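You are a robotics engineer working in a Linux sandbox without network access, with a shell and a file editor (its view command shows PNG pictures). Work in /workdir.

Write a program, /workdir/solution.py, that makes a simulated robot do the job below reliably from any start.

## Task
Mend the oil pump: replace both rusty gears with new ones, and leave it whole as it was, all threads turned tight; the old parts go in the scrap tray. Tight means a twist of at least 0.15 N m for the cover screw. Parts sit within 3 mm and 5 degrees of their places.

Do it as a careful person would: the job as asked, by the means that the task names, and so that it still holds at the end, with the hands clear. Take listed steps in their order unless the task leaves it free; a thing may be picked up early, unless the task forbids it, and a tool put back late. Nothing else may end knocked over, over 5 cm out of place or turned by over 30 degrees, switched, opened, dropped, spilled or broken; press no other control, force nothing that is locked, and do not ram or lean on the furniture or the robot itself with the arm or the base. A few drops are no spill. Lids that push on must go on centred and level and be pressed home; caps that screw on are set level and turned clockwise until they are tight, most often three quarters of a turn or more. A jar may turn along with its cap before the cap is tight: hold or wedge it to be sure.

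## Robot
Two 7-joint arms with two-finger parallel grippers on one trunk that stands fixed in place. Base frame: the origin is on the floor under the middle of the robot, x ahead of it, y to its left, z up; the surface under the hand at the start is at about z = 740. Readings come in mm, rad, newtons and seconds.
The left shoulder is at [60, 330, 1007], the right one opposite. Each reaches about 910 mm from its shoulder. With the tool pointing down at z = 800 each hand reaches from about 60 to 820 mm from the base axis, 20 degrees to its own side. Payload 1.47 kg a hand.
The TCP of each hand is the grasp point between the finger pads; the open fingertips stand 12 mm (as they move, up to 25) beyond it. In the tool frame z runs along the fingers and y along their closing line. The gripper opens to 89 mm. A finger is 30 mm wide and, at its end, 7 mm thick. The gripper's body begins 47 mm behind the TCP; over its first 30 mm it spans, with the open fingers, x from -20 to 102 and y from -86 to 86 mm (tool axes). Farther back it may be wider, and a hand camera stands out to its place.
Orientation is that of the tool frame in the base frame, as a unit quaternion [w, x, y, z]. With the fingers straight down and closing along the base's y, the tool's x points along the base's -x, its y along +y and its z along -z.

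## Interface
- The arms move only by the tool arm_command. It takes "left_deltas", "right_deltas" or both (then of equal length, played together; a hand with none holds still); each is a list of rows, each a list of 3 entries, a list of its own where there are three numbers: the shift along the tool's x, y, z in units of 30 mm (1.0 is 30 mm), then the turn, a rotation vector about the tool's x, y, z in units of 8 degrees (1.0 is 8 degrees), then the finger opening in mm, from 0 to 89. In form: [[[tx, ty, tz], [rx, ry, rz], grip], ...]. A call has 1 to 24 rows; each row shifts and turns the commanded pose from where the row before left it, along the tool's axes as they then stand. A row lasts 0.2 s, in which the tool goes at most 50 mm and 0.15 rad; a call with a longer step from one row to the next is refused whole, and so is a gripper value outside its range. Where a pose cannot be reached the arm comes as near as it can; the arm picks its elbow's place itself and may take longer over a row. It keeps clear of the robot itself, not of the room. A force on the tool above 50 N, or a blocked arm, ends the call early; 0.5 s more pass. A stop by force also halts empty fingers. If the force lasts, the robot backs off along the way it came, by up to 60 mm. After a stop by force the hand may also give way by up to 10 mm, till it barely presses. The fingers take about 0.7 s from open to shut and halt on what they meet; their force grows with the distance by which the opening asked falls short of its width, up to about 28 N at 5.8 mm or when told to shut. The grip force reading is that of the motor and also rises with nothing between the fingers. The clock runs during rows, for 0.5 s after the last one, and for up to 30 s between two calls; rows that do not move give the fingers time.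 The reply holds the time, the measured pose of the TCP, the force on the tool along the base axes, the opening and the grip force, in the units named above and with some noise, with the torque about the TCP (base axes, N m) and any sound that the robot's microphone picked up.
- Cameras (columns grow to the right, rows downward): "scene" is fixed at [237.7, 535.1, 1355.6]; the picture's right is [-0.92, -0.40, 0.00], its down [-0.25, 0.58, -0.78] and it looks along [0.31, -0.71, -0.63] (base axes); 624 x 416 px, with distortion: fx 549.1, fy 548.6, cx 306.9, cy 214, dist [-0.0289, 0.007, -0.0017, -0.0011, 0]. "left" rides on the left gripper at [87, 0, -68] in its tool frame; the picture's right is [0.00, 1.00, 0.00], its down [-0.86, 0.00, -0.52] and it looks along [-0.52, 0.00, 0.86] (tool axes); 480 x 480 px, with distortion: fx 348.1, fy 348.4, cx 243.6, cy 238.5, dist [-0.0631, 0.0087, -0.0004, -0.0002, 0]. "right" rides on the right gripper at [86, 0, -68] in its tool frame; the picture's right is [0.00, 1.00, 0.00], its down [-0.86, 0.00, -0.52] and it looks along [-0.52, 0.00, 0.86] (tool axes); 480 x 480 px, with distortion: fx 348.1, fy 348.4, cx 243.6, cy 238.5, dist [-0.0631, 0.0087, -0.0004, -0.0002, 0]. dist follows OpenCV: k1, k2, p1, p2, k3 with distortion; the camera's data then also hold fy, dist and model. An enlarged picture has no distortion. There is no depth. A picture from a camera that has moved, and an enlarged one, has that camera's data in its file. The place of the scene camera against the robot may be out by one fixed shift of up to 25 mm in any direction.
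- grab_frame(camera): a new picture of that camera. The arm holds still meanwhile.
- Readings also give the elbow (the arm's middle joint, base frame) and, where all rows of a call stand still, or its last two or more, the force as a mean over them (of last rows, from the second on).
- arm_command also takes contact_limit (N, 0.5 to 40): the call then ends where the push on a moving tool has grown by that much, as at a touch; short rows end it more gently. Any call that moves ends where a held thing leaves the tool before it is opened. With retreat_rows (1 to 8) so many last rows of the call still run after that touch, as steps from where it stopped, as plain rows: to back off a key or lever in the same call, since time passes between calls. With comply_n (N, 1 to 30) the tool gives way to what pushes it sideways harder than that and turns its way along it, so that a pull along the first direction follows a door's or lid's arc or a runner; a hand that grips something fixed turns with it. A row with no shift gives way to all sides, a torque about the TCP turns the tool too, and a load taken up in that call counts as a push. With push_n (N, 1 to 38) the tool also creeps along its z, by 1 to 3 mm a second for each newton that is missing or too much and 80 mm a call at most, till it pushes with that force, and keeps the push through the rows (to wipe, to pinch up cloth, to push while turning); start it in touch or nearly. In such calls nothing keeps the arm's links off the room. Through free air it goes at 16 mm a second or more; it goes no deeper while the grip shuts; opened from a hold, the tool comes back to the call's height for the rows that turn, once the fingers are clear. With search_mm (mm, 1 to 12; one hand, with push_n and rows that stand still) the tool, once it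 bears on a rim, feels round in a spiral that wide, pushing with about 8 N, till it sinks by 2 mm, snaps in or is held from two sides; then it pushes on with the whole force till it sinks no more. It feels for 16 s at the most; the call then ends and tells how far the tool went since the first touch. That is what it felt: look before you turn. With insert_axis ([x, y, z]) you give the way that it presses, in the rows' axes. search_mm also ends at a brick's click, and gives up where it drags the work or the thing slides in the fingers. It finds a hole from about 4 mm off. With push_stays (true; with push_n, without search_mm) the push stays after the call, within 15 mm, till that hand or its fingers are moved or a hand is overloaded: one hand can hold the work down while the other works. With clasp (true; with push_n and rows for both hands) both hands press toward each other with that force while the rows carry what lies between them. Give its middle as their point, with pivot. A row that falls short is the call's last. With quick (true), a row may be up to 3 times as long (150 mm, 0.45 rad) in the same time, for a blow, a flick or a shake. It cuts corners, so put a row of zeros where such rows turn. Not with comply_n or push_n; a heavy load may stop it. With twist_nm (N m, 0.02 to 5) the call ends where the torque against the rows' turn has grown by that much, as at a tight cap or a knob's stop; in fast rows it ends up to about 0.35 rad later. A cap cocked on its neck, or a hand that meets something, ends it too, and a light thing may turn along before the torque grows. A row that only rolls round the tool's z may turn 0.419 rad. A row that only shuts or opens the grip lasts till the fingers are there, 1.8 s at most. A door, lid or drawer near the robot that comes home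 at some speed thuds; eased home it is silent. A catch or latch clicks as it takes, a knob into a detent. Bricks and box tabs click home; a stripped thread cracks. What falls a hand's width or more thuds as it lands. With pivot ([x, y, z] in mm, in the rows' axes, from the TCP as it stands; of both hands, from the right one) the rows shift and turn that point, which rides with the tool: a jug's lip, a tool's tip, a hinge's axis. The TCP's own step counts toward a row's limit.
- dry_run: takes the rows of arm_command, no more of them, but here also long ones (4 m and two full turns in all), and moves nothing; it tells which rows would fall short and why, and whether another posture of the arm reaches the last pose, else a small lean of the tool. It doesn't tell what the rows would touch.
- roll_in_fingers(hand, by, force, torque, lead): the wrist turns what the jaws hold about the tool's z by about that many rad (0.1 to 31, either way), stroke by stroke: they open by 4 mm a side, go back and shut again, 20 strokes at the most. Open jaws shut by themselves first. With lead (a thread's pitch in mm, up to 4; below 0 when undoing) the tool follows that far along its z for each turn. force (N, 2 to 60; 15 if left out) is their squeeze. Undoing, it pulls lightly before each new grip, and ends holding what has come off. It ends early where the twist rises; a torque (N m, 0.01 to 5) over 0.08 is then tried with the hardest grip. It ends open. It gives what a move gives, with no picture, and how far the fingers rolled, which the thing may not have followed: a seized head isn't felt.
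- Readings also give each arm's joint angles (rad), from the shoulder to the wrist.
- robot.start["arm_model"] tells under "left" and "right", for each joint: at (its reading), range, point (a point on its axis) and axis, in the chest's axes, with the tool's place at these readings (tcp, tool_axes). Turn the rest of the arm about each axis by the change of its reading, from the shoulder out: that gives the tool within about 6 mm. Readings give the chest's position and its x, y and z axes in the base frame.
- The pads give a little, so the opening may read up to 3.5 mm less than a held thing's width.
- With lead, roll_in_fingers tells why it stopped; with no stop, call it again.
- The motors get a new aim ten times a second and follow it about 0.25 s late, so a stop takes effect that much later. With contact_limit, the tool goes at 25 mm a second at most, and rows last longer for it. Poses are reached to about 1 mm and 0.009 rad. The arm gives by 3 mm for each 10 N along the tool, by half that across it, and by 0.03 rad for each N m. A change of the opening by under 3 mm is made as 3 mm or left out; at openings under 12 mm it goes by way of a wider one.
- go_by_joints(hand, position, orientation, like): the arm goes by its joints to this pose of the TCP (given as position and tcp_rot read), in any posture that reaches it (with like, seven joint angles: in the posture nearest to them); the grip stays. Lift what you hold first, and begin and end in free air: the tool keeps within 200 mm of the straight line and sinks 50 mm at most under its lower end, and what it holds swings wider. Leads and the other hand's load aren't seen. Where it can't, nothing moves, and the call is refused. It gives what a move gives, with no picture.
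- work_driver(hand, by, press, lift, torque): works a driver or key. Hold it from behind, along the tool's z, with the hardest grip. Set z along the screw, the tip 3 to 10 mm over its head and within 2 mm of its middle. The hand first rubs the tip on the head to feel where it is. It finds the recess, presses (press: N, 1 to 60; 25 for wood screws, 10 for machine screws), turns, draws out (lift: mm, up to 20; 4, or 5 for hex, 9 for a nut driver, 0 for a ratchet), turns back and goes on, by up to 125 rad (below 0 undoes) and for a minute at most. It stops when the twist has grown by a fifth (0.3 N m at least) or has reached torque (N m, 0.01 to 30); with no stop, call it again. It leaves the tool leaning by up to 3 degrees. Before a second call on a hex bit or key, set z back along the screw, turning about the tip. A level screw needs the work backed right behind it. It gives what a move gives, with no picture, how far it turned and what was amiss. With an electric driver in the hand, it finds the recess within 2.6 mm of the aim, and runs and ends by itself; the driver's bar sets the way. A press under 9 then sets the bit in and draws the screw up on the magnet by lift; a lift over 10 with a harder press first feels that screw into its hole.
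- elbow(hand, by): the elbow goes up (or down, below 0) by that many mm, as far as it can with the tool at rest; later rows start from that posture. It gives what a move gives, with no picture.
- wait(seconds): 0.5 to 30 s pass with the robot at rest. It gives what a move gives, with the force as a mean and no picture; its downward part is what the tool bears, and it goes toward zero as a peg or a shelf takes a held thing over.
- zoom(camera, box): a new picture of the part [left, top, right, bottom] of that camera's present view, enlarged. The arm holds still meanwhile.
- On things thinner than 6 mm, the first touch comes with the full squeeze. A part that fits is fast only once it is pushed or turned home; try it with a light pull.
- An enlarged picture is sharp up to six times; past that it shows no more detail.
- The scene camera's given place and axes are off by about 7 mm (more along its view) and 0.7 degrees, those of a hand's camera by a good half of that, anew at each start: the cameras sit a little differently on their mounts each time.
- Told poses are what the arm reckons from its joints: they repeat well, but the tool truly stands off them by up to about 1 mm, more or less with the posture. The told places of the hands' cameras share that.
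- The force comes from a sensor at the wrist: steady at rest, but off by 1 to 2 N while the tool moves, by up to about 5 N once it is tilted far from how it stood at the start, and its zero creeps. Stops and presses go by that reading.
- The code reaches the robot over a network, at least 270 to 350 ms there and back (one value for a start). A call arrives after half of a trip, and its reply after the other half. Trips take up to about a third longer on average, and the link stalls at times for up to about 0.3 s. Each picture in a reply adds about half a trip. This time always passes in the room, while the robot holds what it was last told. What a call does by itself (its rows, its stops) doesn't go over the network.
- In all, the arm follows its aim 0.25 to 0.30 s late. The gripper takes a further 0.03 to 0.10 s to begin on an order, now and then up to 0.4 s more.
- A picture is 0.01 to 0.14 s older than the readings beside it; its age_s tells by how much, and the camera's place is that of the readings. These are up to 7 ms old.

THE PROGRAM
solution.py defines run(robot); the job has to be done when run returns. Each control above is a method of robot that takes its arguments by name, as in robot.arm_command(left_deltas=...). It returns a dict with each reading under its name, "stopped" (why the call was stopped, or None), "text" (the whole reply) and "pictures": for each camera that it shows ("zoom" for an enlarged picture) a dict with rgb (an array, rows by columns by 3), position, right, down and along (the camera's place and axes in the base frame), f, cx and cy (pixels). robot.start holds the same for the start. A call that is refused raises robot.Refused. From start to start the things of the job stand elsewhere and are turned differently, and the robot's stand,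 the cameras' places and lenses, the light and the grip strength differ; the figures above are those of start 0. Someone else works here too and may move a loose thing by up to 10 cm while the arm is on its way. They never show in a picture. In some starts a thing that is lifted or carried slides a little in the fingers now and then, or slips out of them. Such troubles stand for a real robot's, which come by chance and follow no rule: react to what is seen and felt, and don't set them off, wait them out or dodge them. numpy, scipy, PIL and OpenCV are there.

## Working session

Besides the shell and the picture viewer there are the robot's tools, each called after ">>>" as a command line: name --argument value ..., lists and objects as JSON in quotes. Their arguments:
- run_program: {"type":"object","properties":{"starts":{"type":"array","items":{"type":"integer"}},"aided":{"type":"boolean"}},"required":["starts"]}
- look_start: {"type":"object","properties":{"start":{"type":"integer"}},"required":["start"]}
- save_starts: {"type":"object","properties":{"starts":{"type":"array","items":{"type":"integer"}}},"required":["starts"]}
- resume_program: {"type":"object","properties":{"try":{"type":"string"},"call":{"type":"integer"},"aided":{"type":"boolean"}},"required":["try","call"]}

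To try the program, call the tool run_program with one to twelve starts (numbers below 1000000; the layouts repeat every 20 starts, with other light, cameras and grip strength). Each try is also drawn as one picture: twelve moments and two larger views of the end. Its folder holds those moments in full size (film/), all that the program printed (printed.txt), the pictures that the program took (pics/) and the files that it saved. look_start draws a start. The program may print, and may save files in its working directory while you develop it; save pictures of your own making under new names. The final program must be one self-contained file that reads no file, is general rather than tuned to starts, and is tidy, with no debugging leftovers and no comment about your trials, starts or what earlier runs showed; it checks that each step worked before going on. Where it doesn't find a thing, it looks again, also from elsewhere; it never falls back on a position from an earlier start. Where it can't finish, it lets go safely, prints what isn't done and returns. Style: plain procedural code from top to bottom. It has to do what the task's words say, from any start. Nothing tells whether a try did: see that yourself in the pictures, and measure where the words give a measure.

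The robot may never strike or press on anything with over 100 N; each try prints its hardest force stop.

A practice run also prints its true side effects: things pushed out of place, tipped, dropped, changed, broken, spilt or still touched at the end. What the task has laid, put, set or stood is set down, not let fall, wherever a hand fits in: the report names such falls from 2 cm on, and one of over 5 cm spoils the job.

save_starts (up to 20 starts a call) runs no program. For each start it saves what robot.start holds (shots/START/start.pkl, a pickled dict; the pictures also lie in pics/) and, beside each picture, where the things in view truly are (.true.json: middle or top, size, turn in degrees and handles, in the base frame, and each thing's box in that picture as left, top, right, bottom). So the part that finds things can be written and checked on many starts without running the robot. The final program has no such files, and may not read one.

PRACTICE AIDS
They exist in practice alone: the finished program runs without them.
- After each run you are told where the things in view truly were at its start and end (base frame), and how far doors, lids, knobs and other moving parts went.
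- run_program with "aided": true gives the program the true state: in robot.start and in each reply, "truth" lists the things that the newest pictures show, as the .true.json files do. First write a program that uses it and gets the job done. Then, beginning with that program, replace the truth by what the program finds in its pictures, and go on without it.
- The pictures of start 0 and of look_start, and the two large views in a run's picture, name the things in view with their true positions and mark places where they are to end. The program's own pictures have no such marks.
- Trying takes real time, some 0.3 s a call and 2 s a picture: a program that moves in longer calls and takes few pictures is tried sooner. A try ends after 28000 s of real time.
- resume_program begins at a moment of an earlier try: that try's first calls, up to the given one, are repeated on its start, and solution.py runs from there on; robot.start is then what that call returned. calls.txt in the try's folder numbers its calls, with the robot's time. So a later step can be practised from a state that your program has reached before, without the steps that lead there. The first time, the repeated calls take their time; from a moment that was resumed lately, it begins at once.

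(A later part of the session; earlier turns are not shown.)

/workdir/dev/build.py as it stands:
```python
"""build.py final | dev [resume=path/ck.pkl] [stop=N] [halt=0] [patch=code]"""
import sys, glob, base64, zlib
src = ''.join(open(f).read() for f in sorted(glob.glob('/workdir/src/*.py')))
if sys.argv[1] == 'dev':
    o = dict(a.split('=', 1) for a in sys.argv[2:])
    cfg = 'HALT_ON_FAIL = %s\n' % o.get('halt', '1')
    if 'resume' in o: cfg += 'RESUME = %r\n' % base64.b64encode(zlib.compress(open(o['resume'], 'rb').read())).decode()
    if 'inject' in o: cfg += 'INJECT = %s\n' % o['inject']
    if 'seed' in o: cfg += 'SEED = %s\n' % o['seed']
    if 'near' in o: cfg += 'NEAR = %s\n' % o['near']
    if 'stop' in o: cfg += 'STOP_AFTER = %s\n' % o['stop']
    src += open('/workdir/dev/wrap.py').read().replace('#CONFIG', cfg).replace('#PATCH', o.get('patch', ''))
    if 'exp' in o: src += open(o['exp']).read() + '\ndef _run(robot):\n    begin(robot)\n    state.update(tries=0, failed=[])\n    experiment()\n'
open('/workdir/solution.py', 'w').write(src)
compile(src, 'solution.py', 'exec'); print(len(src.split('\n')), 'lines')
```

```bash
cd /workdir; ls runs | tail -30; cat dev/sm.py; cat dev/lg.sh dev/lk.sh
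```

```text
025_start7
026_start4
027_start1
027_start4
028_start1
029_start24
029_start28
029_start30
029_start33
030_start40
030_start42
030_start45
030_start46
030_start49
030_start51
030_start55
030_start58
031_start55
032_start43
032_start52
032_start54
032_start56
032_start57
032_start59
032_start60
032_start75
033_start61
033_start62
033_start64
033_start67
"""sm.py run... : one-screen summary of dev runs"""
import sys, re, glob
import numpy as np
for run in sorted(sum([glob.glob('/workdir/runs/%s*' % a) for a in sys.argv[1:]], [])):
    import os; L = open(run + ('/log.txt' if os.path.exists(run + '/log.txt') else '/printed.txt')).read().split('\n')
    print('##', run.split('/')[-1], [l for l in L if 'mended' in l or 'Not done' in l or 'Traceback' in l], L[-2][:40])
    step = 0; out = []
    for l in L:
        l = re.sub(' +', ' ', l)
        m = re.search(r'== step (\d+)', l)
        if m: step = int(m.group(1))
        if 'Setback' in l or 'SOUND' in l or ('STOP' in l and 'torque grew' not in l): out.append('s%d %s' % (step, l[:130]))
        m = re.search(r'measure_hold +(\w+) .*share ([\d.]+).* n \[(.*)\]', l)
        if m:
            n = np.array(eval(m.group(3)))
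            if np.abs(n[:3]).max() > 2 or np.abs(n[3:5]).max() > 2.5 or float(m.group(2)) < 0.4: out.append('s%d hold %s %s %s' % (step, m.group(1), m.group(2), n.round(1).tolist()))
        m = re.search(r'press_home (.*) calls (\d+) (.*) tip', l)
        if m and int(m.group(2)) > 2: out.append('s%d press %s x%s' % (step, m.group(1), m.group(2)))
        m = re.search(r'(measure_pump|measure_loose|put_in|seated_gear|camera_error|match_key|sight_screw HEAD)(.*?) pic.*share ([\d.]+)', l)
        if m and float(m.group(3)) < 0.52: out.append('s%d low %s%s %s' % (step, m.group(1), m.group(2), m.group(3)))
    print('  ' + '; '.join(out))
    T = '\n'.join(L)
    print('  bites %d missed %d; takes %d; snug %s' % (T.count('next_bite'), T.count('next_bite False'), len(re.findall(r'# *\d+ +take ', T)), re.findall(r'snug (\w+ T [-\d.]+)', T)),
          'rises', re.findall(r'sight_screw rise ([-\d.]+)', T))
#!/bin/bash
# lg.sh run [from-step [to-step]] : compact log
f=/workdir/runs/$1/log.txt; [ -f $f ] || f=/workdir/runs/$1/printed.txt
sed -n "/== step ${2:-0} /,/== step ${3:-99} /p" $f | grep -v "truth\|measure_pump\|  HEAD pic" | sed -E 's/ +/ /g; s/pic \[[0-9, ]*\] //; s/stopped in row//; s/the commanded pose.*//; s/ [0-9.]+s$//; s/ n $//' | cut -c1-${W:-170}
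#!/bin/bash
# lk.sh run name [from-line-pattern]: compact recovery log with the truth of one thing
f=/workdir/runs/$1/log.txt
sed -n '/INJECT/,$p' $f | grep -v "measure_pump\|  HEAD pic" | python3 -c "
import sys,re
for l in sys.stdin:
    l=re.sub(' +',' ',l.rstrip())
    if ' truth ' in l:
        m=[t for t in eval(l[l.index('['):]) if '$2' in t[0]]
        print(' T',m[0][1:] if m else '',end=''); continue
    l=re.sub(r'stopped in row|the commanded pose.*|share |\.\d+s$| n (?=\d|$)','',l); l=re.sub(r'^ ?[\d.]+ ','',l)
    print('\n'+l[:${W:-150}],end='')
" | sed -n "${3:-1},${4:-200}p"; echo
```

```bash
cd /workdir && python3 dev/build.py dev inject=0.15 seed=3
```

```text
1872 lines
```

>>> run_program --starts '[80,81,83,85,86,88,89,91]' --aided true

```text
start 80: the program ran to its end; ended at 652 s after 304 calls; force stops 0; side effects: none; picture: runs/034_start80/film.png
truly, at the start (base frame, mm): new gear middle [491.0, 53.0, 757.0], turned 1.0 degrees; new gear middle [620.0, -143.0, 757.0], turned -28.0 degrees; wear plate middle [500.0, -70.0, 799.0], turned -90.0 degrees; pump cover middle [500.0, -70.0, 817.0], turned -90.0 degrees; cover screw middle [500.0, -26.0, 806.0], turned -90.0 degrees; cover screw middle [500.0, -114.0, 806.0], turned -90.0 degrees; scrap tray top [500.0, 144.0, 744.0], turned -95.0 degrees; hex key middle [363.0, -157.0, 788.0], turned -116.0 degrees; key block middle [363.0, -156.0, 760.0], turned -116.0 degrees; gear block middle [490.0, -245.0, 755.0], turned -90.0 degrees; scrap tray middle [500.0, 144.0, 755.0], turned -95.0 degrees; copper bearing shell middle [478.0, 340.0, 760.0], turned 180.0 degrees; silver bearing shell middle [522.0, 340.0, 760.0], turned 180.0 degrees; rod flange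 nut middle [390.0, 360.0, 746.0], turned -73.0 degrees; shell board middle [500.0, 375.0, 751.0], turned -180.0 degrees; short wrist pin middle [500.0, 415.0, 757.0], turned -90.0 degrees
truly, at the end (base frame, mm): new gear middle [366.0, 111.0, 764.0], turned 162.0 degrees; new gear middle [323.0, -30.0, 757.0], turned 36.0 degrees; wear plate middle [384.0, -40.0, 743.0], turned -84.0 degrees; pump cover middle [367.0, -280.0, 755.0], turned -120.0 degrees; cover screw middle [390.0, -241.0, 760.0], turned 57.0 degrees; cover screw middle [346.0, -319.0, 760.0], turned 120.0 degrees; rusty gear middle [500.0, -55.0, 788.0], turned -90.0 degrees; rusty gear middle [500.0, -85.0, 788.0], turned -72.0 degrees; scrap tray top [500.0, 144.0, 744.0], turned -95.0 degrees; hex key middle [362.0, -156.0, 788.0], turned -116.0 degrees; key block middle [362.0, -157.0, 760.0], turned -116.0 degrees; scrap tray middle [500.0, 144.0, 755.0], turned -95.0 degrees; gear block middle [490.0, -245.0, 755.0], turned -90.0 degrees; copper bearing shell middle [478.0, 340.0, 760.0], turned 180.0 degrees; leaflet middle [755.0, -57.0, 873.0], turned -102.0 degrees; shell board middle [500.0, 375.0, 751.0], turned -180.0 degrees
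Setback: the plate has left the fingers.
Setback: could not take the plate: the fingers met something on the way down.
Setback: could not take the plate: the fingers met something on the way down.
Setback: could not take the plate: the fingers met something on the way down.
Setback: no hand has room to take the plate.
Setback: no hand has room to take the plate.
Setback: no hand has room to take the plate.
Setback: no hand has room to take the plate.
Setback: no hand has room to take the plate.
HALT

start 81: the program ran to its end; ended at 962 s after 416 calls; force stops 0; side effects: none; picture: runs/034_start81/film.png
truly, at the start (base frame, mm): new gear middle [516.0, 70.0, 764.0], turned -173.0 degrees; new gear middle [698.0, -70.0, 764.0], turned 180.0 degrees; wear plate middle [600.0, 80.0, 799.0], turned -90.0 degrees; pump cover middle [600.0, 80.0, 817.0], turned -90.0 degrees; cover screw middle [600.0, 124.0, 806.0], turned -90.0 degrees; cover screw middle [600.0, 36.0, 806.0], turned -90.0 degrees; scrap tray top [589.0, 287.0, 744.0], turned -75.0 degrees; hex key middle [452.0, -98.0, 788.0], turned -96.0 degrees; key block middle [452.0, -98.0, 760.0], turned -96.0 degrees; scrap tray middle [589.0, 287.0, 755.0], turned -75.0 degrees; gear block middle [590.0, -95.0, 755.0], turned -90.0 degrees; rod flange nut middle [490.0, 510.0, 746.0], turned -73.0 degrees; copper bearing shell middle [578.0, 490.0, 760.0], turned 180.0 degrees; silver bearing shell middle [622.0, 490.0, 760.0], turned 180.0 degrees
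truly, at the end (base frame, mm): new gear middle [600.0, 65.0, 788.0], turned -109.0 degrees; new gear middle [600.0, 95.0, 788.0], turned -126.0 degrees; wear plate middle [600.0, 80.0, 799.0], turned -89.0 degrees; pump cover middle [600.0, 79.0, 817.0], turned -90.0 degrees; cover screw middle [600.0, 124.0, 806.0], turned 7.0 degrees; cover screw middle [600.0, 36.0, 806.0], turned 135.0 degrees; rusty gear middle [601.0, 315.0, 768.0], turned -60.0 degrees; rusty gear middle [579.0, 259.0, 768.0], turned -73.0 degrees; scrap tray top [589.0, 287.0, 744.0], turned -75.0 degrees; hex key middle [454.0, -97.0, 788.0], turned 84.0 degrees
The pump is mended.

start 83: the program ran to its end; ended at 800 s after 257 calls; force stops 0; side effects: op key on the floor; picture: runs/034_start83/film.png
truly, at the start (base frame, mm): new gear middle [651.0, -213.0, 764.0], turned 143.0 degrees; new gear middle [506.0, -11.0, 764.0], turned 34.0 degrees; wear plate middle [600.0, 30.0, 799.0], turned -90.0 degrees; pump cover middle [600.0, 30.0, 817.0], turned -90.0 degrees; cover screw middle [600.0, 74.0, 806.0], turned -90.0 degrees; cover screw middle [600.0, -14.0, 806.0], turned -90.0 degrees; scrap tray top [527.0, 223.0, 744.0], turned -75.0 degrees; hex key middle [439.0, -176.0, 788.0], turned -86.0 degrees; key block middle [439.0, -176.0, 760.0], turned -86.0 degrees; scrap tray middle [527.0, 223.0, 755.0], turned -75.0 degrees; gear block middle [674.0, -121.0, 755.0], turned -74.0 degrees; rod flange nut middle [490.0, 460.0, 746.0], turned -73.0 degrees; copper bearing shell middle [578.0, 440.0, 760.0], turned 180.0 degrees; silver bearing shell middle [622.0, 440.0, 760.0], turned 180.0 degrees
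truly, at the end (base frame, mm): new gear middle [509.0, -96.0, 764.0], turned 158.0 degrees; new gear middle [506.0, -11.0, 764.0], turned 34.0 degrees; wear plate middle [600.0, 30.0, 799.0], turned -90.0 degrees; pump cover middle [600.0, 30.0, 817.0], turned -90.0 degrees; cover screw middle [600.0, 75.0, 814.0], turned 91.0 degrees; cover screw middle [600.0, -15.0, 814.0], turned 155.0 degrees; scrap tray top [527.0, 223.0, 744.0], turned -75.0 degrees; scrap tray middle [527.0, 223.0, 755.0], turned -75.0 degrees; leaflet middle [919.0, 107.0, 873.0], turned -89.0 degrees; gear block middle [674.0, -121.0, 755.0], turned -74.0 degrees; silver bearing shell middle [622.0, 440.0, 760.0], turned 180.0 degrees; copper bearing shell middle [578.0, 440.0, 760.0], turned 180.0 degrees; key block middle [439.0, -176.0, 760.0], turned -86.0 degrees; shell board middle [600.0, 475.0, 751.0], turned -180.0 degrees; rod flange nut middle [490.0, 460.0, 746.0], turned -73.0 degrees
Setback: the key has left the fingers.
Setback: the key is not to be seen.
Setback: the key is not to be seen.
Setback: the key is not to be seen.
Setback: the key is not to be seen.
Setback: the key is not to be seen.
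Setback: the key is not to be seen.
Setback: the key is not to be seen.
Setback: the key is not to be seen.
HALT

start 85: the program ran to its end; ended at 1326 s after 321 calls; force stops 0; side effects: none; picture: runs/034_start85/film.png
truly, at the start (base frame, mm): new gear middle [649.0, -112.0, 758.0], turned 168.0 degrees; new gear middle [542.0, -20.0, 758.0], turned 27.0 degrees; wear plate middle [650.0, -20.0, 799.0], turned -90.0 degrees; pump cover middle [650.0, -20.0, 817.0], turned -90.0 degrees; cover screw middle [650.0, 24.0, 806.0], turned -90.0 degrees; cover screw middle [650.0, -64.0, 806.0], turned -90.0 degrees; scrap tray top [584.0, 143.0, 744.0], turned -125.0 degrees; hex key middle [565.0, -202.0, 788.0], turned -103.0 degrees; key block middle [565.0, -202.0, 760.0], turned -103.0 degrees; scrap tray middle [584.0, 143.0, 755.0], turned -125.0 degrees; rod flange nut middle [540.0, 410.0, 746.0], turned -73.0 degrees; gear block middle [684.0, -200.0, 755.0], turned -71.0 degrees; copper bearing shell middle [628.0, 390.0, 760.0], turned 180.0 degrees; rod flange nut middle [540.0, 470.0, 746.0], turned -90.0 degrees; silver bearing shell middle [672.0, 390.0, 760.0], turned 180.0 degrees; shell board middle [650.0, 425.0, 751.0], turned -180.0 degrees
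truly, at the end (base frame, mm): new gear middle [586.0, -195.0, 757.0], turned -124.0 degrees; new gear middle [542.0, -20.0, 758.0], turned 27.0 degrees; wear plate middle [650.0, -20.0, 799.0], turned -90.0 degrees; pump cover middle [650.0, -20.0, 817.0], turned -90.0 degrees; cover screw middle [650.0, 24.0, 806.0], turned -90.0 degrees; cover screw middle [650.0, -64.0, 806.0], turned -90.0 degrees; scrap tray top [584.0, 143.0, 744.0], turned -125.0 degrees; scrap tray middle [584.0, 143.0, 755.0], turned -125.0 degrees; hex key middle [552.0, -230.0, 788.0], turned -119.0 degrees; key block middle [552.0, -231.0, 760.0], turned -124.0 degrees; gear block middle [684.0, -200.0, 755.0], turned -71.0 degrees; rod flange nut middle [540.0, 410.0, 746.0], turned -73.0 degrees; copper bearing shell middle [628.0, 390.0, 760.0], turned 180.0 degrees
Setback: the new gear 1 has left the fingers.
Setback: the new gear 1 is not to be seen.
Setback: the new gear 1 is not to be seen.
Setback: the new gear 1 is not to be seen.
Setback: the new gear 1 is not to be seen.
Setback: the new gear 1 is not to be seen.
Setback: the new gear 1 is not to be seen.
Setback: the new gear 1 is not to be seen.
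Setback: the new gear 1 is not to be seen.
HALT

start 86: the program ran to its end; ended at 1345 s after 543 calls; force stops 0; side effects: none; picture: runs/034_start86/film.png
truly, at the start (base frame, mm): new gear middle [732.0, -345.0, 764.0], turned -171.0 degrees; new gear middle [532.0, -41.0, 758.0], turned 31.0 degrees; wear plate middle [650.0, -70.0, 799.0], turned -90.0 degrees; pump cover middle [650.0, -70.0, 817.0], turned -90.0 degrees; cover screw middle [650.0, -26.0, 806.0], turned -90.0 degrees; cover screw middle [650.0, -114.0, 806.0], turned -90.0 degrees; scrap tray top [665.0, 124.0, 744.0], turned -88.0 degrees; hex key middle [541.0, -185.0, 788.0], turned -90.0 degrees; rod flange nut middle [540.0, 360.0, 746.0], turned -73.0 degrees; scrap tray middle [665.0, 124.0, 755.0], turned -88.0 degrees; copper bearing shell middle [628.0, 340.0, 760.0], turned 180.0 degrees; key block middle [541.0, -185.0, 760.0], turned -90.0 degrees; rod flange nut middle [540.0, 420.0, 746.0], turned -90.0 degrees; silver bearing shell middle [672.0, 340.0, 760.0], turned 180.0 degrees; shell board middle [650.0, 375.0, 751.0], turned -180.0 degrees
truly, at the end (base frame, mm): new gear middle [650.0, -85.0, 788.0], turned -108.0 degrees; wear plate middle [650.0, -70.0, 799.0], turned -90.0 degrees; pump cover middle [650.0, -70.0, 817.0], turned -91.0 degrees; cover screw middle [650.0, -114.0, 806.0], turned 129.0 degrees; rusty gear middle [683.0, 149.0, 768.0], turned -61.0 degrees; rusty gear middle [650.0, 99.0, 768.0], turned -43.0 degrees; rod flange nut middle [540.0, 360.0, 746.0], turned -73.0 degrees; hex key middle [541.0, -183.0, 788.0], turned -89.0 degrees
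Setback: the key has left the fingers.
Setback: the plate is no longer where it was.
Setback: the plate has left the fingers.
The pump is mended.

start 88: the program ran to its end; ended at 1121 s after 480 calls; force stops 0; side effects: none; picture: runs/034_start88/film.png
truly, at the start (base frame, mm): new gear middle [688.0, -145.0, 764.0], turned -126.0 degrees; new gear middle [539.0, -268.0, 764.0], turned 143.0 degrees; wear plate middle [600.0, -20.0, 799.0], turned -90.0 degrees; pump cover middle [600.0, -20.0, 817.0], turned -90.0 degrees; cover screw middle [600.0, 24.0, 806.0], turned -90.0 degrees; cover screw middle [600.0, -64.0, 806.0], turned -90.0 degrees; scrap tray top [558.0, 162.0, 744.0], turned -79.0 degrees; hex key middle [438.0, -142.0, 788.0], turned -65.0 degrees; key block middle [438.0, -142.0, 760.0], turned -65.0 degrees; scrap tray middle [558.0, 162.0, 755.0], turned -79.0 degrees; gear block middle [611.0, -249.0, 755.0], turned -94.0 degrees; rod flange nut middle [490.0, 410.0, 746.0], turned -73.0 degrees
truly, at the end (base frame, mm): wear plate middle [600.0, -20.0, 799.0], turned -90.0 degrees; pump cover middle [601.0, -20.0, 817.0], turned -90.0 degrees; cover screw middle [600.0, 24.0, 806.0], turned 13.0 degrees; cover screw middle [600.0, -64.0, 806.0], turned 89.0 degrees; rusty gear middle [545.0, 136.0, 768.0], turned -90.0 degrees; rusty gear middle [570.0, 192.0, 768.0], turned 165.0 degrees; scrap tray top [557.0, 164.0, 744.0], turned -79.0 degrees; hex key middle [438.0, -141.0, 788.0], turned 115.0 degrees; copper bearing shell middle [578.0, 390.0, 760.0], turned 180.0 degrees; key block middle [437.0, -141.0, 760.0], turned -66.0 degrees
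Setback: the key has left the fingers.
Setback: the old gear 2 has left the fingers.
The pump is mended.

start 89: the program ran to its end; ended at 1501 s after 459 calls; force stops 0; side effects: none; picture: runs/034_start89/film.png
truly, at the start (base frame, mm): new gear middle [697.0, 48.0, 764.0], turned 51.0 degrees; new gear middle [683.0, -62.0, 764.0], turned -125.0 degrees; wear plate middle [600.0, 30.0, 799.0], turned -90.0 degrees; pump cover middle [600.0, 30.0, 817.0], turned -90.0 degrees; cover screw middle [600.0, 74.0, 806.0], turned -90.0 degrees; cover screw middle [600.0, -14.0, 806.0], turned -90.0 degrees; scrap tray top [524.0, 257.0, 744.0], turned -100.0 degrees; hex key middle [418.0, -149.0, 788.0], turned -118.0 degrees; key block middle [418.0, -149.0, 760.0], turned -118.0 degrees; gear block middle [590.0, -145.0, 755.0], turned -90.0 degrees; scrap tray middle [524.0, 257.0, 755.0], turned -100.0 degrees; rod flange nut middle [490.0, 460.0, 746.0], turned -73.0 degrees; copper bearing shell middle [578.0, 440.0, 760.0], turned 180.0 degrees
truly, at the end (base frame, mm): new gear middle [697.0, 48.0, 764.0], turned 51.0 degrees; new gear middle [481.0, 143.0, 764.0], turned -110.0 degrees; wear plate middle [600.0, 30.0, 799.0], turned -90.0 degrees; pump cover middle [703.0, 162.0, 757.0], turned -19.0 degrees; cover screw middle [661.0, 177.0, 759.0], turned 114.0 degrees; cover screw middle [745.0, 148.0, 758.0], turned 138.0 degrees; rusty gear middle [600.0, 45.0, 788.0], turned -90.0 degrees; rusty gear middle [600.0, 15.0, 788.0], turned -72.0 degrees; scrap tray top [524.0, 257.0, 744.0], turned -100.0 degrees; silver bearing shell middle [622.0, 440.0, 760.0], turned 180.0 degrees; copper bearing shell middle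 [578.0, 440.0, 760.0], turned 180.0 degrees; shell board middle [600.0, 475.0, 751.0], turned -180.0 degrees; short wrist pin middle [600.0, 515.0, 757.0], turned -90.0 degrees; scrap tray middle [524.0, 257.0, 755.0], turned -100.0 degrees; leaflet middle [881.0, 130.0, 873.0], turned -88.0 degrees; rod flange nut middle [490.0, 460.0, 746.0], turned -73.0 degrees
Setback: the leaflet cannot be seen.
Setback: the key does not go in.
Setback: the cover has left the fingers.
Setback: the cover is not to be seen.
Setback: the cover is not to be seen.
Setback: the cover is not to be seen.
Setback: the cover is not to be seen.
Setback: the cover is not to be seen.
Setback: the cover is not to be seen.
Setback: the cover is not to be seen.
Setback: the cover is not to be seen.
HALT

start 91: the program ran to its end; ended at 648 s after 190 calls; force stops 0; side effects: none; picture: runs/034_start91/film.png
truly, at the start (base frame, mm): new gear middle [757.0, 0.0, 764.0], turned -151.0 degrees; new gear middle [538.0, -23.0, 758.0], turned 146.0 degrees; wear plate middle [650.0, 30.0, 799.0], turned -90.0 degrees; pump cover middle [650.0, 30.0, 817.0], turned -90.0 degrees; cover screw middle [650.0, 74.0, 806.0], turned -90.0 degrees; cover screw middle [650.0, -14.0, 806.0], turned -90.0 degrees; scrap tray top [724.0, 236.0, 744.0], turned -93.0 degrees; hex key middle [511.0, -151.0, 788.0], turned -118.0 degrees; key block middle [511.0, -151.0, 760.0], turned -118.0 degrees; gear block middle [640.0, -145.0, 755.0], turned -90.0 degrees; rod flange nut middle [540.0, 460.0, 746.0], turned -73.0 degrees; copper bearing shell middle [628.0, 440.0, 760.0], turned 180.0 degrees; rod flange nut middle [540.0, 520.0, 746.0], turned -90.0 degrees; scrap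 tray middle [724.0, 236.0, 755.0], turned -93.0 degrees; silver bearing shell middle [672.0, 440.0, 760.0], turned 180.0 degrees
truly, at the end (base frame, mm): new gear middle [544.0, 171.0, 764.0], turned -130.0 degrees; new gear middle [538.0, -23.0, 758.0], turned 146.0 degrees; wear plate middle [650.0, 30.0, 799.0], turned -90.0 degrees; pump cover middle [650.0, 30.0, 817.0], turned -90.0 degrees; cover screw middle [650.0, 74.0, 806.0], turned -90.0 degrees; cover screw middle [650.0, -14.0, 806.0], turned -90.0 degrees; scrap tray top [724.0, 236.0, 744.0], turned -93.0 degrees; scrap tray middle [724.0, 236.0, 755.0], turned -93.0 degrees; leaflet middle [960.0, 12.0, 873.0], turned -96.0 degrees; silver bearing shell middle [672.0, 440.0, 760.0], turned 180.0 degrees; copper bearing shell middle [628.0, 440.0, 760.0], turned 180.0 degrees; gear block middle [640.0, -145.0, 755.0], turned -90.0 degrees; hex key middle [511.0, -151.0, 788.0], turned -118.0 degrees; shell board middle [650.0, 475.0, 751.0], turned -180.0 degrees; key block middle [511.0, -151.0, 760.0], turned -118.0 degrees; rod flange nut middle [540.0, 460.0, 746.0], turned -73.0 degrees
Setback: the new gear 2 is no longer where it was.
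Setback: the new gear 2 is no longer where it was.
Setback: the new gear 2 is no longer where it was.
Setback: the new gear 2 is no longer where it was.
Setback: the new gear 2 is no longer where it was.
Setback: the new gear 2 is no longer where it was.
Setback: no hand has room to take the new gear 2.
Setback: no hand has room to take the new gear 2.
Setback: no hand has room to take the new gear 2.
HALT
```

```bash
cd /workdir && python3 dev/sm.py 034 | cut -c1-900; grep -H INJECT runs/034*/log.txt | sed 's/runs.034_//; s/  */ /g'
```

```text
## 034_start80 []  651.1 #304 END real 1273
  s6 hold GEAR 0.71 [0.7, 0.2, 4.8, 1.7, 0.1, -0.4]; s9 hold KEY 0.76 [0.1, 0.1, 3.9, -0.3, -0.6, -0.1]; s13 Setback: the plate has left the fingers.; s13 Setback: could not take the plate: the fingers met something on the way down.; s13 Setback: could not take the plate: the fingers met something on the way down.; s13 Setback: could not take the plate: the fingers met something on the way down.; s13 Setback: no hand has room to take the plate.; s13 Setback: no hand has room to take the plate.; s13 Setback: no hand has room to take the plate.; s13 Setback: no hand has room to take the plate.; s13 Setback: no hand has room to take the plate.
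  bites 18 missed 1; takes 8; snug [] rises ['0.1', '1.8', '7.9', '-0.2', '7.2']
## 034_start81 ['The pump is mended.']  961.9 #416 END real 1976
  s9 press key x6; s16 hold GEAR 0.38 [-0.3, -0.5, 1.1, 0.5, -1.1, 2.7]; s18 hold GEAR 0.75 [-0.5, -0.2, 2.2, 0.3, -0.0, 0.0]; s20 hold COVER 0.73 [-0.2, -0.2, 2.2, -0.1, -0.7, -0.3]; s22 hold KEY 0.74 [-0.1, 0.1, 2.0, -0.3, -0.1, -0.2]
  bites 36 missed 0; takes 11; snug ['True T 0.38', 'True T 0.43'] rises ['0.3', '7.1', '-0.3', '7.0', '6.5', '-1.3', '6.7', '-0.6']
## 034_start83 []  799.6 #257 END real 3416
  s10  371.9 #148 SOUND heard: thud, thud, thud, thud; s10 Setback: the key has left the fingers.; s10  377.5 #149 SOUND heard: thud; s10 Setback: the key is not to be seen.; s10 Setback: the key is not to be seen.; s10 Setback: the key is not to be seen.; s10 Setback: the key is not to be seen.; s10 Setback: the key is not to be seen.; s10 Setback: the key is not to be seen.; s10 Setback: the key is not to be seen.; s10 Setback: the key is not to be seen.
  bites 18 missed 0; takes 2; snug [] rises ['0.0', '7.8', '-0.2']
## 034_start85 [] 1325.2 #321 END real 3536
  s6 Setback: the new gear 1 has left the fingers.; s6 Setback: the new gear 1 is not to be seen.; s6 Setback: the new gear 1 is not to be seen.; s6 Setback: the new gear 1 is not to be seen.; s6 Setback: the new gear 1 is not to be seen.; s6 Setback: the new gear 1 is not to be seen.; s6 Setback: the new gear 1 is not to be seen.; s6 Setback: the new gear 1 is not to be seen.; s6 Setback: the new gear 1 is not to be seen.
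  bites 0 missed 0; takes 1; snug [] rises []
## 034_start86 ['The pump is mended.'] 1344.6 #543 END real 3033
  s9 press key x4; s10  431.4 #177 SOUND heard: thud; s10 Setback: the key has left the fingers.; s10 hold KEY 0.84 [0.1, 0.3, 3.9, -0.2, -1.0, 0.2]; s16 hold GEAR 0.39 [-0.3, 0.0, 0.7, 0.2, -0.1, 0.5]; s19 low measure_loose plate PLATE 0.03; s19 Setback: the plate is no longer where it was.; s19  966.1 #405 STOP stopped in row 4 (right hand): the held thing left the tool; the commanded pose is now the measured one; s19 Setback: the plate has left the fingers.; s22 hold KEY 0.81 [0.0, -0.1, 6.9, 0.3, 0.5, 0.0]; s23 hold KEY 0.89 [-0.0, -0.0, 5.9, 0.2, -0.3, 0.0]
  bites 36 missed 4; takes 19; snug ['True T 0.32', 'True T 0.37'] rises ['0.2', '7.3', '-0.2', '6.4', '6.8', '7.0', '5.2', '0.0', '-0.5', '7.9', '5.8', '0.5']
## 034_start88 ['The pump is mended.'] 1120.6 #480 END real 2398
  s11  327.2 #132 SOUND heard: thud, thud; s11 Setback: the key has left the fingers.; s16 Setback: the old gear 2 has left the fingers.; s18 press new gear 2 x4
  bites 36 missed 0; takes 16; snug ['True T 0.32', 'True T 0.38'] rises ['0.3', '8.3', '0.0', '8.2', '7.0', '-0.4', '7.1', '-0.7']
## 034_start89 [] 1500.5 #459 END real 3781
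  s3 Setback: the leaflet cannot be seen.; s9 hold KEY 0.74 [0.2, -0.3, 3.3, -0.0, 0.6, -0.0]; s9 hold KEY 0.75 [0.0, -0.0, 2.5, -0.0, 0.1, -0.1]; s9 hold KEY 0.75 [-0.0, 0.0, 2.4, -0.0, 0.5, 0.0]; s9 press key x29; s9 Setback: the key does not go in.; s9 hold KEY 0.76 [0.1, -0.0, 6.0, -0.1, 1.0, 0.1]; s12  565.4 #242 SOUND heard: thud; s12 Setback: the cover has left the fingers.; s12 Setback: the cover is not to be seen.; s12 Setback: the cover is not to be seen.; s12 Setback: the cover is not to be seen.; s12 Setback: the cover is not to be seen.; s12 Setback: the cover is not to be seen.; s12 Setback: the cover is not to be seen.; s12 Setback: the cover is not to be seen.; s12 Setback: the cover is not to be seen.
  bites 18 missed 3; takes 4; snug [] rises ['0.1', '3.2', '4.9', '5.0', '7.9', '-0.1', '6.5', '6.7']
## 034_start91 []  647.0 #190 END real 2016
  s7 low measure_loose new gear 2 GEAR 0.18; s7 Setback: the new gear 2 is no longer where it was.; s7 low measure_loose new gear 2 GEAR 0.17; s7 Setback: the new gear 2 is no longer where it was.; s7 low measure_loose new gear 2 GEAR 0.28; s7 Setback: the new gear 2 is no longer where it was.; s7 low measure_loose new gear 2 GEAR 0.40; s7 Setback: the new gear 2 is no longer where it was.; s7 low measure_loose new gear 2 GEAR 0.14; s7 Setback: the new gear 2 is no longer where it was.; s7 low measure_loose new gear 2 GEAR 0.17; s7 Setback: the new gear 2 is no longer where it was.; s7 Setback: no hand has room to take the new gear 2.; s7 Setback: no hand has room to take the new gear 2.; s7 Setback: no hand has room to take the new gear 2.
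  bites 0 missed 0; takes 1; snug [] rises []
start80/log.txt: 562.9 #249 INJECT plate row 3 of 9 d 101
start83/log.txt: 365.5 #147 INJECT key row 18 of 34 d 44
start85/log.txt: 124.9 #65 INJECT new gear 1 row 8 of 24 d 98
start86/log.txt: 427.8 #176 INJECT key row 3 of 6 d 45
start88/log.txt: 322.9 #131 INJECT key row 1 of 7 d 68
start88/log.txt: 569.8 #255 INJECT old gear 2 row 4 of 10 d 61
start89/log.txt: 559.7 #241 INJECT cover row 4 of 11 d 78
```

```bash
cd /workdir && sed -n '/== step 4 /,$p' runs/034_start91/log.txt | sed -E 's/ +/ /g' | cut -c1-210 | head -60
```

```text
 80.4 #44 == step 4 find_new_gear ('new gear 1',) real 118
 93.6 #50 match_resting gear GEAR pic [13, 14] share 0.81 [756.8, 0.5, 765.0] yaw 100.6 tilt 0.1 n [(0, 0.81), (44, 0.31), (90, 0.27), (123, 0.32), (179, 0.46), (91, 0.33)] 1.8s
 93.6 #50 truth [('new gear', [757.0, 0.0, 764.0], -151.0, 0), ('cover screw', [650.0, -14.0, 806.0], -90.0, 0)]
 93.6 #50 note_place new gear 1 [756.8, 0.5, 764.5] yaw 100.6 tilt 0.1 fitted False
 93.6 #50 == step 5 find_new_gear ('new gear 2',) real 137
 104.5 #56 match_resting gear GEAR pic [15, 16] share 0.28 [885.3, 178.1, 757.8] yaw -1.8 tilt 92.3 n [(3, 0.22), (46, 0.26), (92, 0.28), (124, 0.25), (179, 0.22), (91, 0.19)] 1.8s
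 104.5 #56 truth [('scrap tray', [724.0, 236.0, 755.0], -93.0, 0), ('leaflet', [960.0, 12.0, 873.0], -96.0, 0)]
 104.5 #56 match_tumbled gear GEAR pic [15, 16] share 0.35 [883.9, 181.5, 764.9] yaw 19.7 tilt 95.1 n 23.2s
 104.5 #56 truth [('scrap tray', [724.0, 236.0, 755.0], -93.0, 0), ('leaflet', [960.0, 12.0, 873.0], -96.0, 0)]
 138.6 #63 match_resting gear GEAR pic [17, 18] share 0.41 [865.6, -28.2, 756.7] yaw 2.2 tilt 95.0 n [(2, 0.32), (40, 0.4), (95, 0.41), (124, 0.24), (178, 0.38), (85, 0.39)] 2.1s
 138.6 #63 truth [('new gear', [757.0, 0.0, 764.0], -151.0, 0), ('leaflet', [960.0, 12.0, 873.0], -96.0, 0)]
 138.6 #63 match_tumbled gear GEAR pic [17, 18] share 0.64 [865.0, -22.3, 787.8] yaw 5.9 tilt 146.7 n 24.3s
 138.6 #63 truth [('new gear', [757.0, 0.0, 764.0], -151.0, 0), ('leaflet', [960.0, 12.0, 873.0], -96.0, 0)]
 138.6 #63 note_place new gear 2 [865.0, -22.3, 787.8] yaw 5.9 tilt 146.7 fitted False
 138.6 #63 == step 6 stand_new_gear ('new gear 1',) real 246
 165.5 #66 measure_loose new gear 1 GEAR pic [19] share 0.73 [757.7, -0.1, 764.8] yaw 100.4 tilt 0.4 n 0.2s
 165.5 #66 truth [('new gear', [757.0, 0.0, 764.0], -151.0, 0), ('cover screw', [650.0, -14.0, 806.0], -90.0, 0)]
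 173.9 #69 take new gear 1 by right opening 56 w 35.7 lean 16 hold [ 1.6 -0. 14.4]
 180.2 #72 measure_hold GEAR pic [20] share 0.84 [544.3, 169.4, 795.9] yaw 121.6 tilt 0.3 n [0.34, 0.05, -0.63, -0.63, 0.09, 0.06] 0.4s
 180.2 #72 truth [('new gear', [544.0, 169.0, 795.0], -130.0, 0), ('cover screw', [650.0, 74.0, 806.0], -90.0, 0)]
 185.5 #75 rest_on at [539. 168. 777.] dz 0.5 lean 16
 196.8 #81 match_resting gear GEAR pic [21, 22] share 0.85 [544.6, 171.2, 764.5] yaw 121.6 tilt 0.2 n [(0, 0.85), (43, 0.32), (90, 0.29), (125, 0.24), (180, 0.74), (90, 0.33)] 2.5s
 196.8 #81 truth [('new gear', [544.0, 171.0, 764.0], -130.0, 0), ('cover screw', [650.0, 74.0, 806.0], -90.0, 0)]
 196.8 #81 note_place new gear 1 [544.6, 171.2, 764.5] yaw 121.6 tilt 0.2 fitted False
 196.8 #81 == step 7 stand_new_gear ('new gear 2',) real 340
 204.6 #84 measure_loose new gear 2 GEAR pic [23] share 0.18 [858.2, -28.8, 787.2] yaw 12.0 tilt 143.9 n 0.1s
 204.6 #84 truth [('leaflet', [960.0, 12.0, 873.0], -96.0, 0), ('cover screw', [650.0, -14.0, 806.0], -90.0, 0)]
Setback: the new gear 2 is no longer where it was.
 216.9 #90 match_resting gear GEAR pic [24, 25] share 0.00 [948.2, -74.7, 764.5] yaw 114.0 tilt 0.0 n [(0, 0.0), (44, 0.0), (90, 0.0), (125, 0.0), (180, 0.0), (90, 0.0)] 1.9s
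 216.9 #90 truth [('leaflet', [960.0, 12.0, 873.0], -96.0, 0), ('cover screw', [650.0, -14.0, 806.0], -90.0, 0)]
 216.9 #90 match_resting gear GEAR pic [24, 25] share 0.24 [872.7, 39.5, 757.1] yaw -4.5 tilt 88.9 n [(2, 0.21), (41, 0.23), (89, 0.24), (126, 0.18), (179, 0.2), (90, 0.22)] 2.1s
 216.9 #90 truth [('leaflet', [960.0, 12.0, 873.0], -96.0, 0), ('wear plate', [650.0, 30.0, 799.0], -90.0, 0)]
 216.9 #90 match_resting gear GEAR pic [24, 25] share 0.20 [916.7, 62.5, 765.0] yaw 92.3 tilt 178.2 n [(1, 0.19), (43, 0.17), (89, 0.18), (123, 0.14), (178, 0.2), (89, 0.17)] 2.2s
 216.9 #90 truth [('leaflet', [960.0, 12.0, 873.0], -96.0, 0), ('scrap tray', [724.0, 236.0, 755.0], -93.0, 0)]
 216.9 #90 match_resting gear GEAR pic [24, 25] share 0.31 [876.7, -96.0, 765.1] yaw 82.4 tilt 48.1 n [(2, 0.09), (48, 0.31), (87, 0.19), (124, 0.21), (178, 0.12), (88, 0.26)] 3.1s
 216.9 #90 truth [('leaflet', [960.0, 12.0, 873.0], -96.0, 0), ('gear block', [640.0, -145.0, 755.0], -90.0, 0)]
 216.9 #90 match_tumbled gear GEAR pic [24, 25] share 0.00 [935.4, -86.3, 747.0] yaw 59.1 tilt 108.0 n 17.7s
 216.9 #90 truth [('leaflet', [960.0, 12.0, 873.0], -96.0, 0), ('cover screw', [650.0, -14.0, 806.0], -90.0, 0)]
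 216.9 #90 match_tumbled gear GEAR pic [24, 25] share 0.35 [896.4, 45.8, 786.0] yaw 80.0 tilt 135.0 n 16.9s
 216.9 #90 truth [('leaflet', [960.0, 12.0, 873.0], -96.0, 0), ('wear plate', [650.0, 30.0, 799.0], -90.0, 0)]
 216.9 #90 match_tumbled gear GEAR pic [24, 25] share 0.40 [914.4, 63.5, 806.0] yaw 105.3 tilt 47.0 n 17.9s
 216.9 #90 truth [('leaflet', [960.0, 12.0, 873.0], -96.0, 0), ('scrap tray', [724.0, 236.0, 755.0], -93.0, 0)]
 216.9 #90 match_tumbled gear GEAR pic [24, 25] share 0.41 [888.8, -98.6, 790.5] yaw 44.5 tilt 103.1 n 18.0s
 216.9 #90 truth [('leaflet', [960.0, 12.0, 873.0], -96.0, 0), ('cover screw', [650.0, -14.0, 806.0], -90.0, 0)]
 276.9 #105 match_resting gear GEAR pic [28, 29] share 0.50 [886.8, 124.1, 761.4] yaw 79.1 tilt 40.5 n [(3, 0.36), (40, 0.5), (91, 0.35), (124, 0.29), (179, 0.29), (90, 0.44)] 1.8s
 276.9 #105 truth [('leaflet', [960.0, 12.0, 873.0], -96.0, 0), ('scrap tray', [724.0, 236.0, 755.0], -93.0, 0)]
 276.9 #105 match_tumbled gear GEAR pic [28, 29] share 0.66 [869.7, 108.0, 779.0] yaw 171.5 tilt 93.3 n 15.7s
 276.9 #105 truth [('leaflet', [960.0, 12.0, 873.0], -96.0, 0), ('scrap tray', [724.0, 236.0, 755.0], -93.0, 0)]
 276.9 #105 note_place new gear 2 [869.7, 108.0, 779.0] yaw 171.5 tilt 93.3 fitted False
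 300.4 #108 measure_loose new gear 2 GEAR pic [30] share 0.17 [865.7, 101.5, 779.6] yaw 166.5 tilt 93.0 n 0.1s
 300.4 #108 truth [('leaflet', [960.0, 12.0, 873.0], -96.0, 0), ('scrap tray', [724.0, 236.0, 755.0], -93.0, 0)]
Setback: the new gear 2 is no longer where it was.
 314.1 #115 match_resting gear GEAR pic [31, 32] share 0.00 [951.3, 34.4, 764.5] yaw 114.0 tilt 0.0 n [(0, 0.0), (44, 0.0), (90, 0.0), (125, 0.0), (180, 0.0), (90, 0.0)] 1.8s
 314.1 #115 truth [('leaflet', [960.0, 12.0, 873.0], -96.0, 0), ('wear plate', [650.0, 30.0, 799.0], -90.0, 0)]
 314.1 #115 match_resting gear GEAR pic [31, 32] share 0.30 [929.4, 165.4, 758.1] yaw -157.8 tilt 90.4 n [(0, 0.0), (45, 0.2), (90, 0.0), (124, 0.23), (180, 0.0), (90, 0.3)] 1.9s
 314.1 #115 truth [('leaflet', [960.0, 12.0, 873.0], -96.0, 0), ('scrap tray', [724.0, 236.0, 755.0], -93.0, 0)]
 314.1 #115 match_resting gear GEAR pic [31, 32] share 0.23 [911.6, 10.7, 756.7] yaw 141.1 tilt 89.8 n [(0, 0.0), (44, 0.0), (90, 0.23), (125, 0.0), (180, 0.0), (90, 0.0)] 1.9s
 314.1 #115 truth [('leaflet', [960.0, 12.0, 873.0], -96.0, 0), ('wear plate', [650.0, 30.0, 799.0], -90.0, 0)]
 314.1 #115 match_resting gear GEAR pic [31, 32] share 0.32 [891.6, 168.6, 757.5] yaw 29.9 tilt 124.2 n [(1, 0.24), (45, 0.27), (90, 0.26), (124, 0.32), (179, 0.26), (91, 0.31)] 2.2s
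 314.1 #115 truth [('scrap tray', [724.0, 236.0, 755.0], -93.0, 0), ('leaflet', [960.0, 12.0, 873.0], -96.0, 0)]
```

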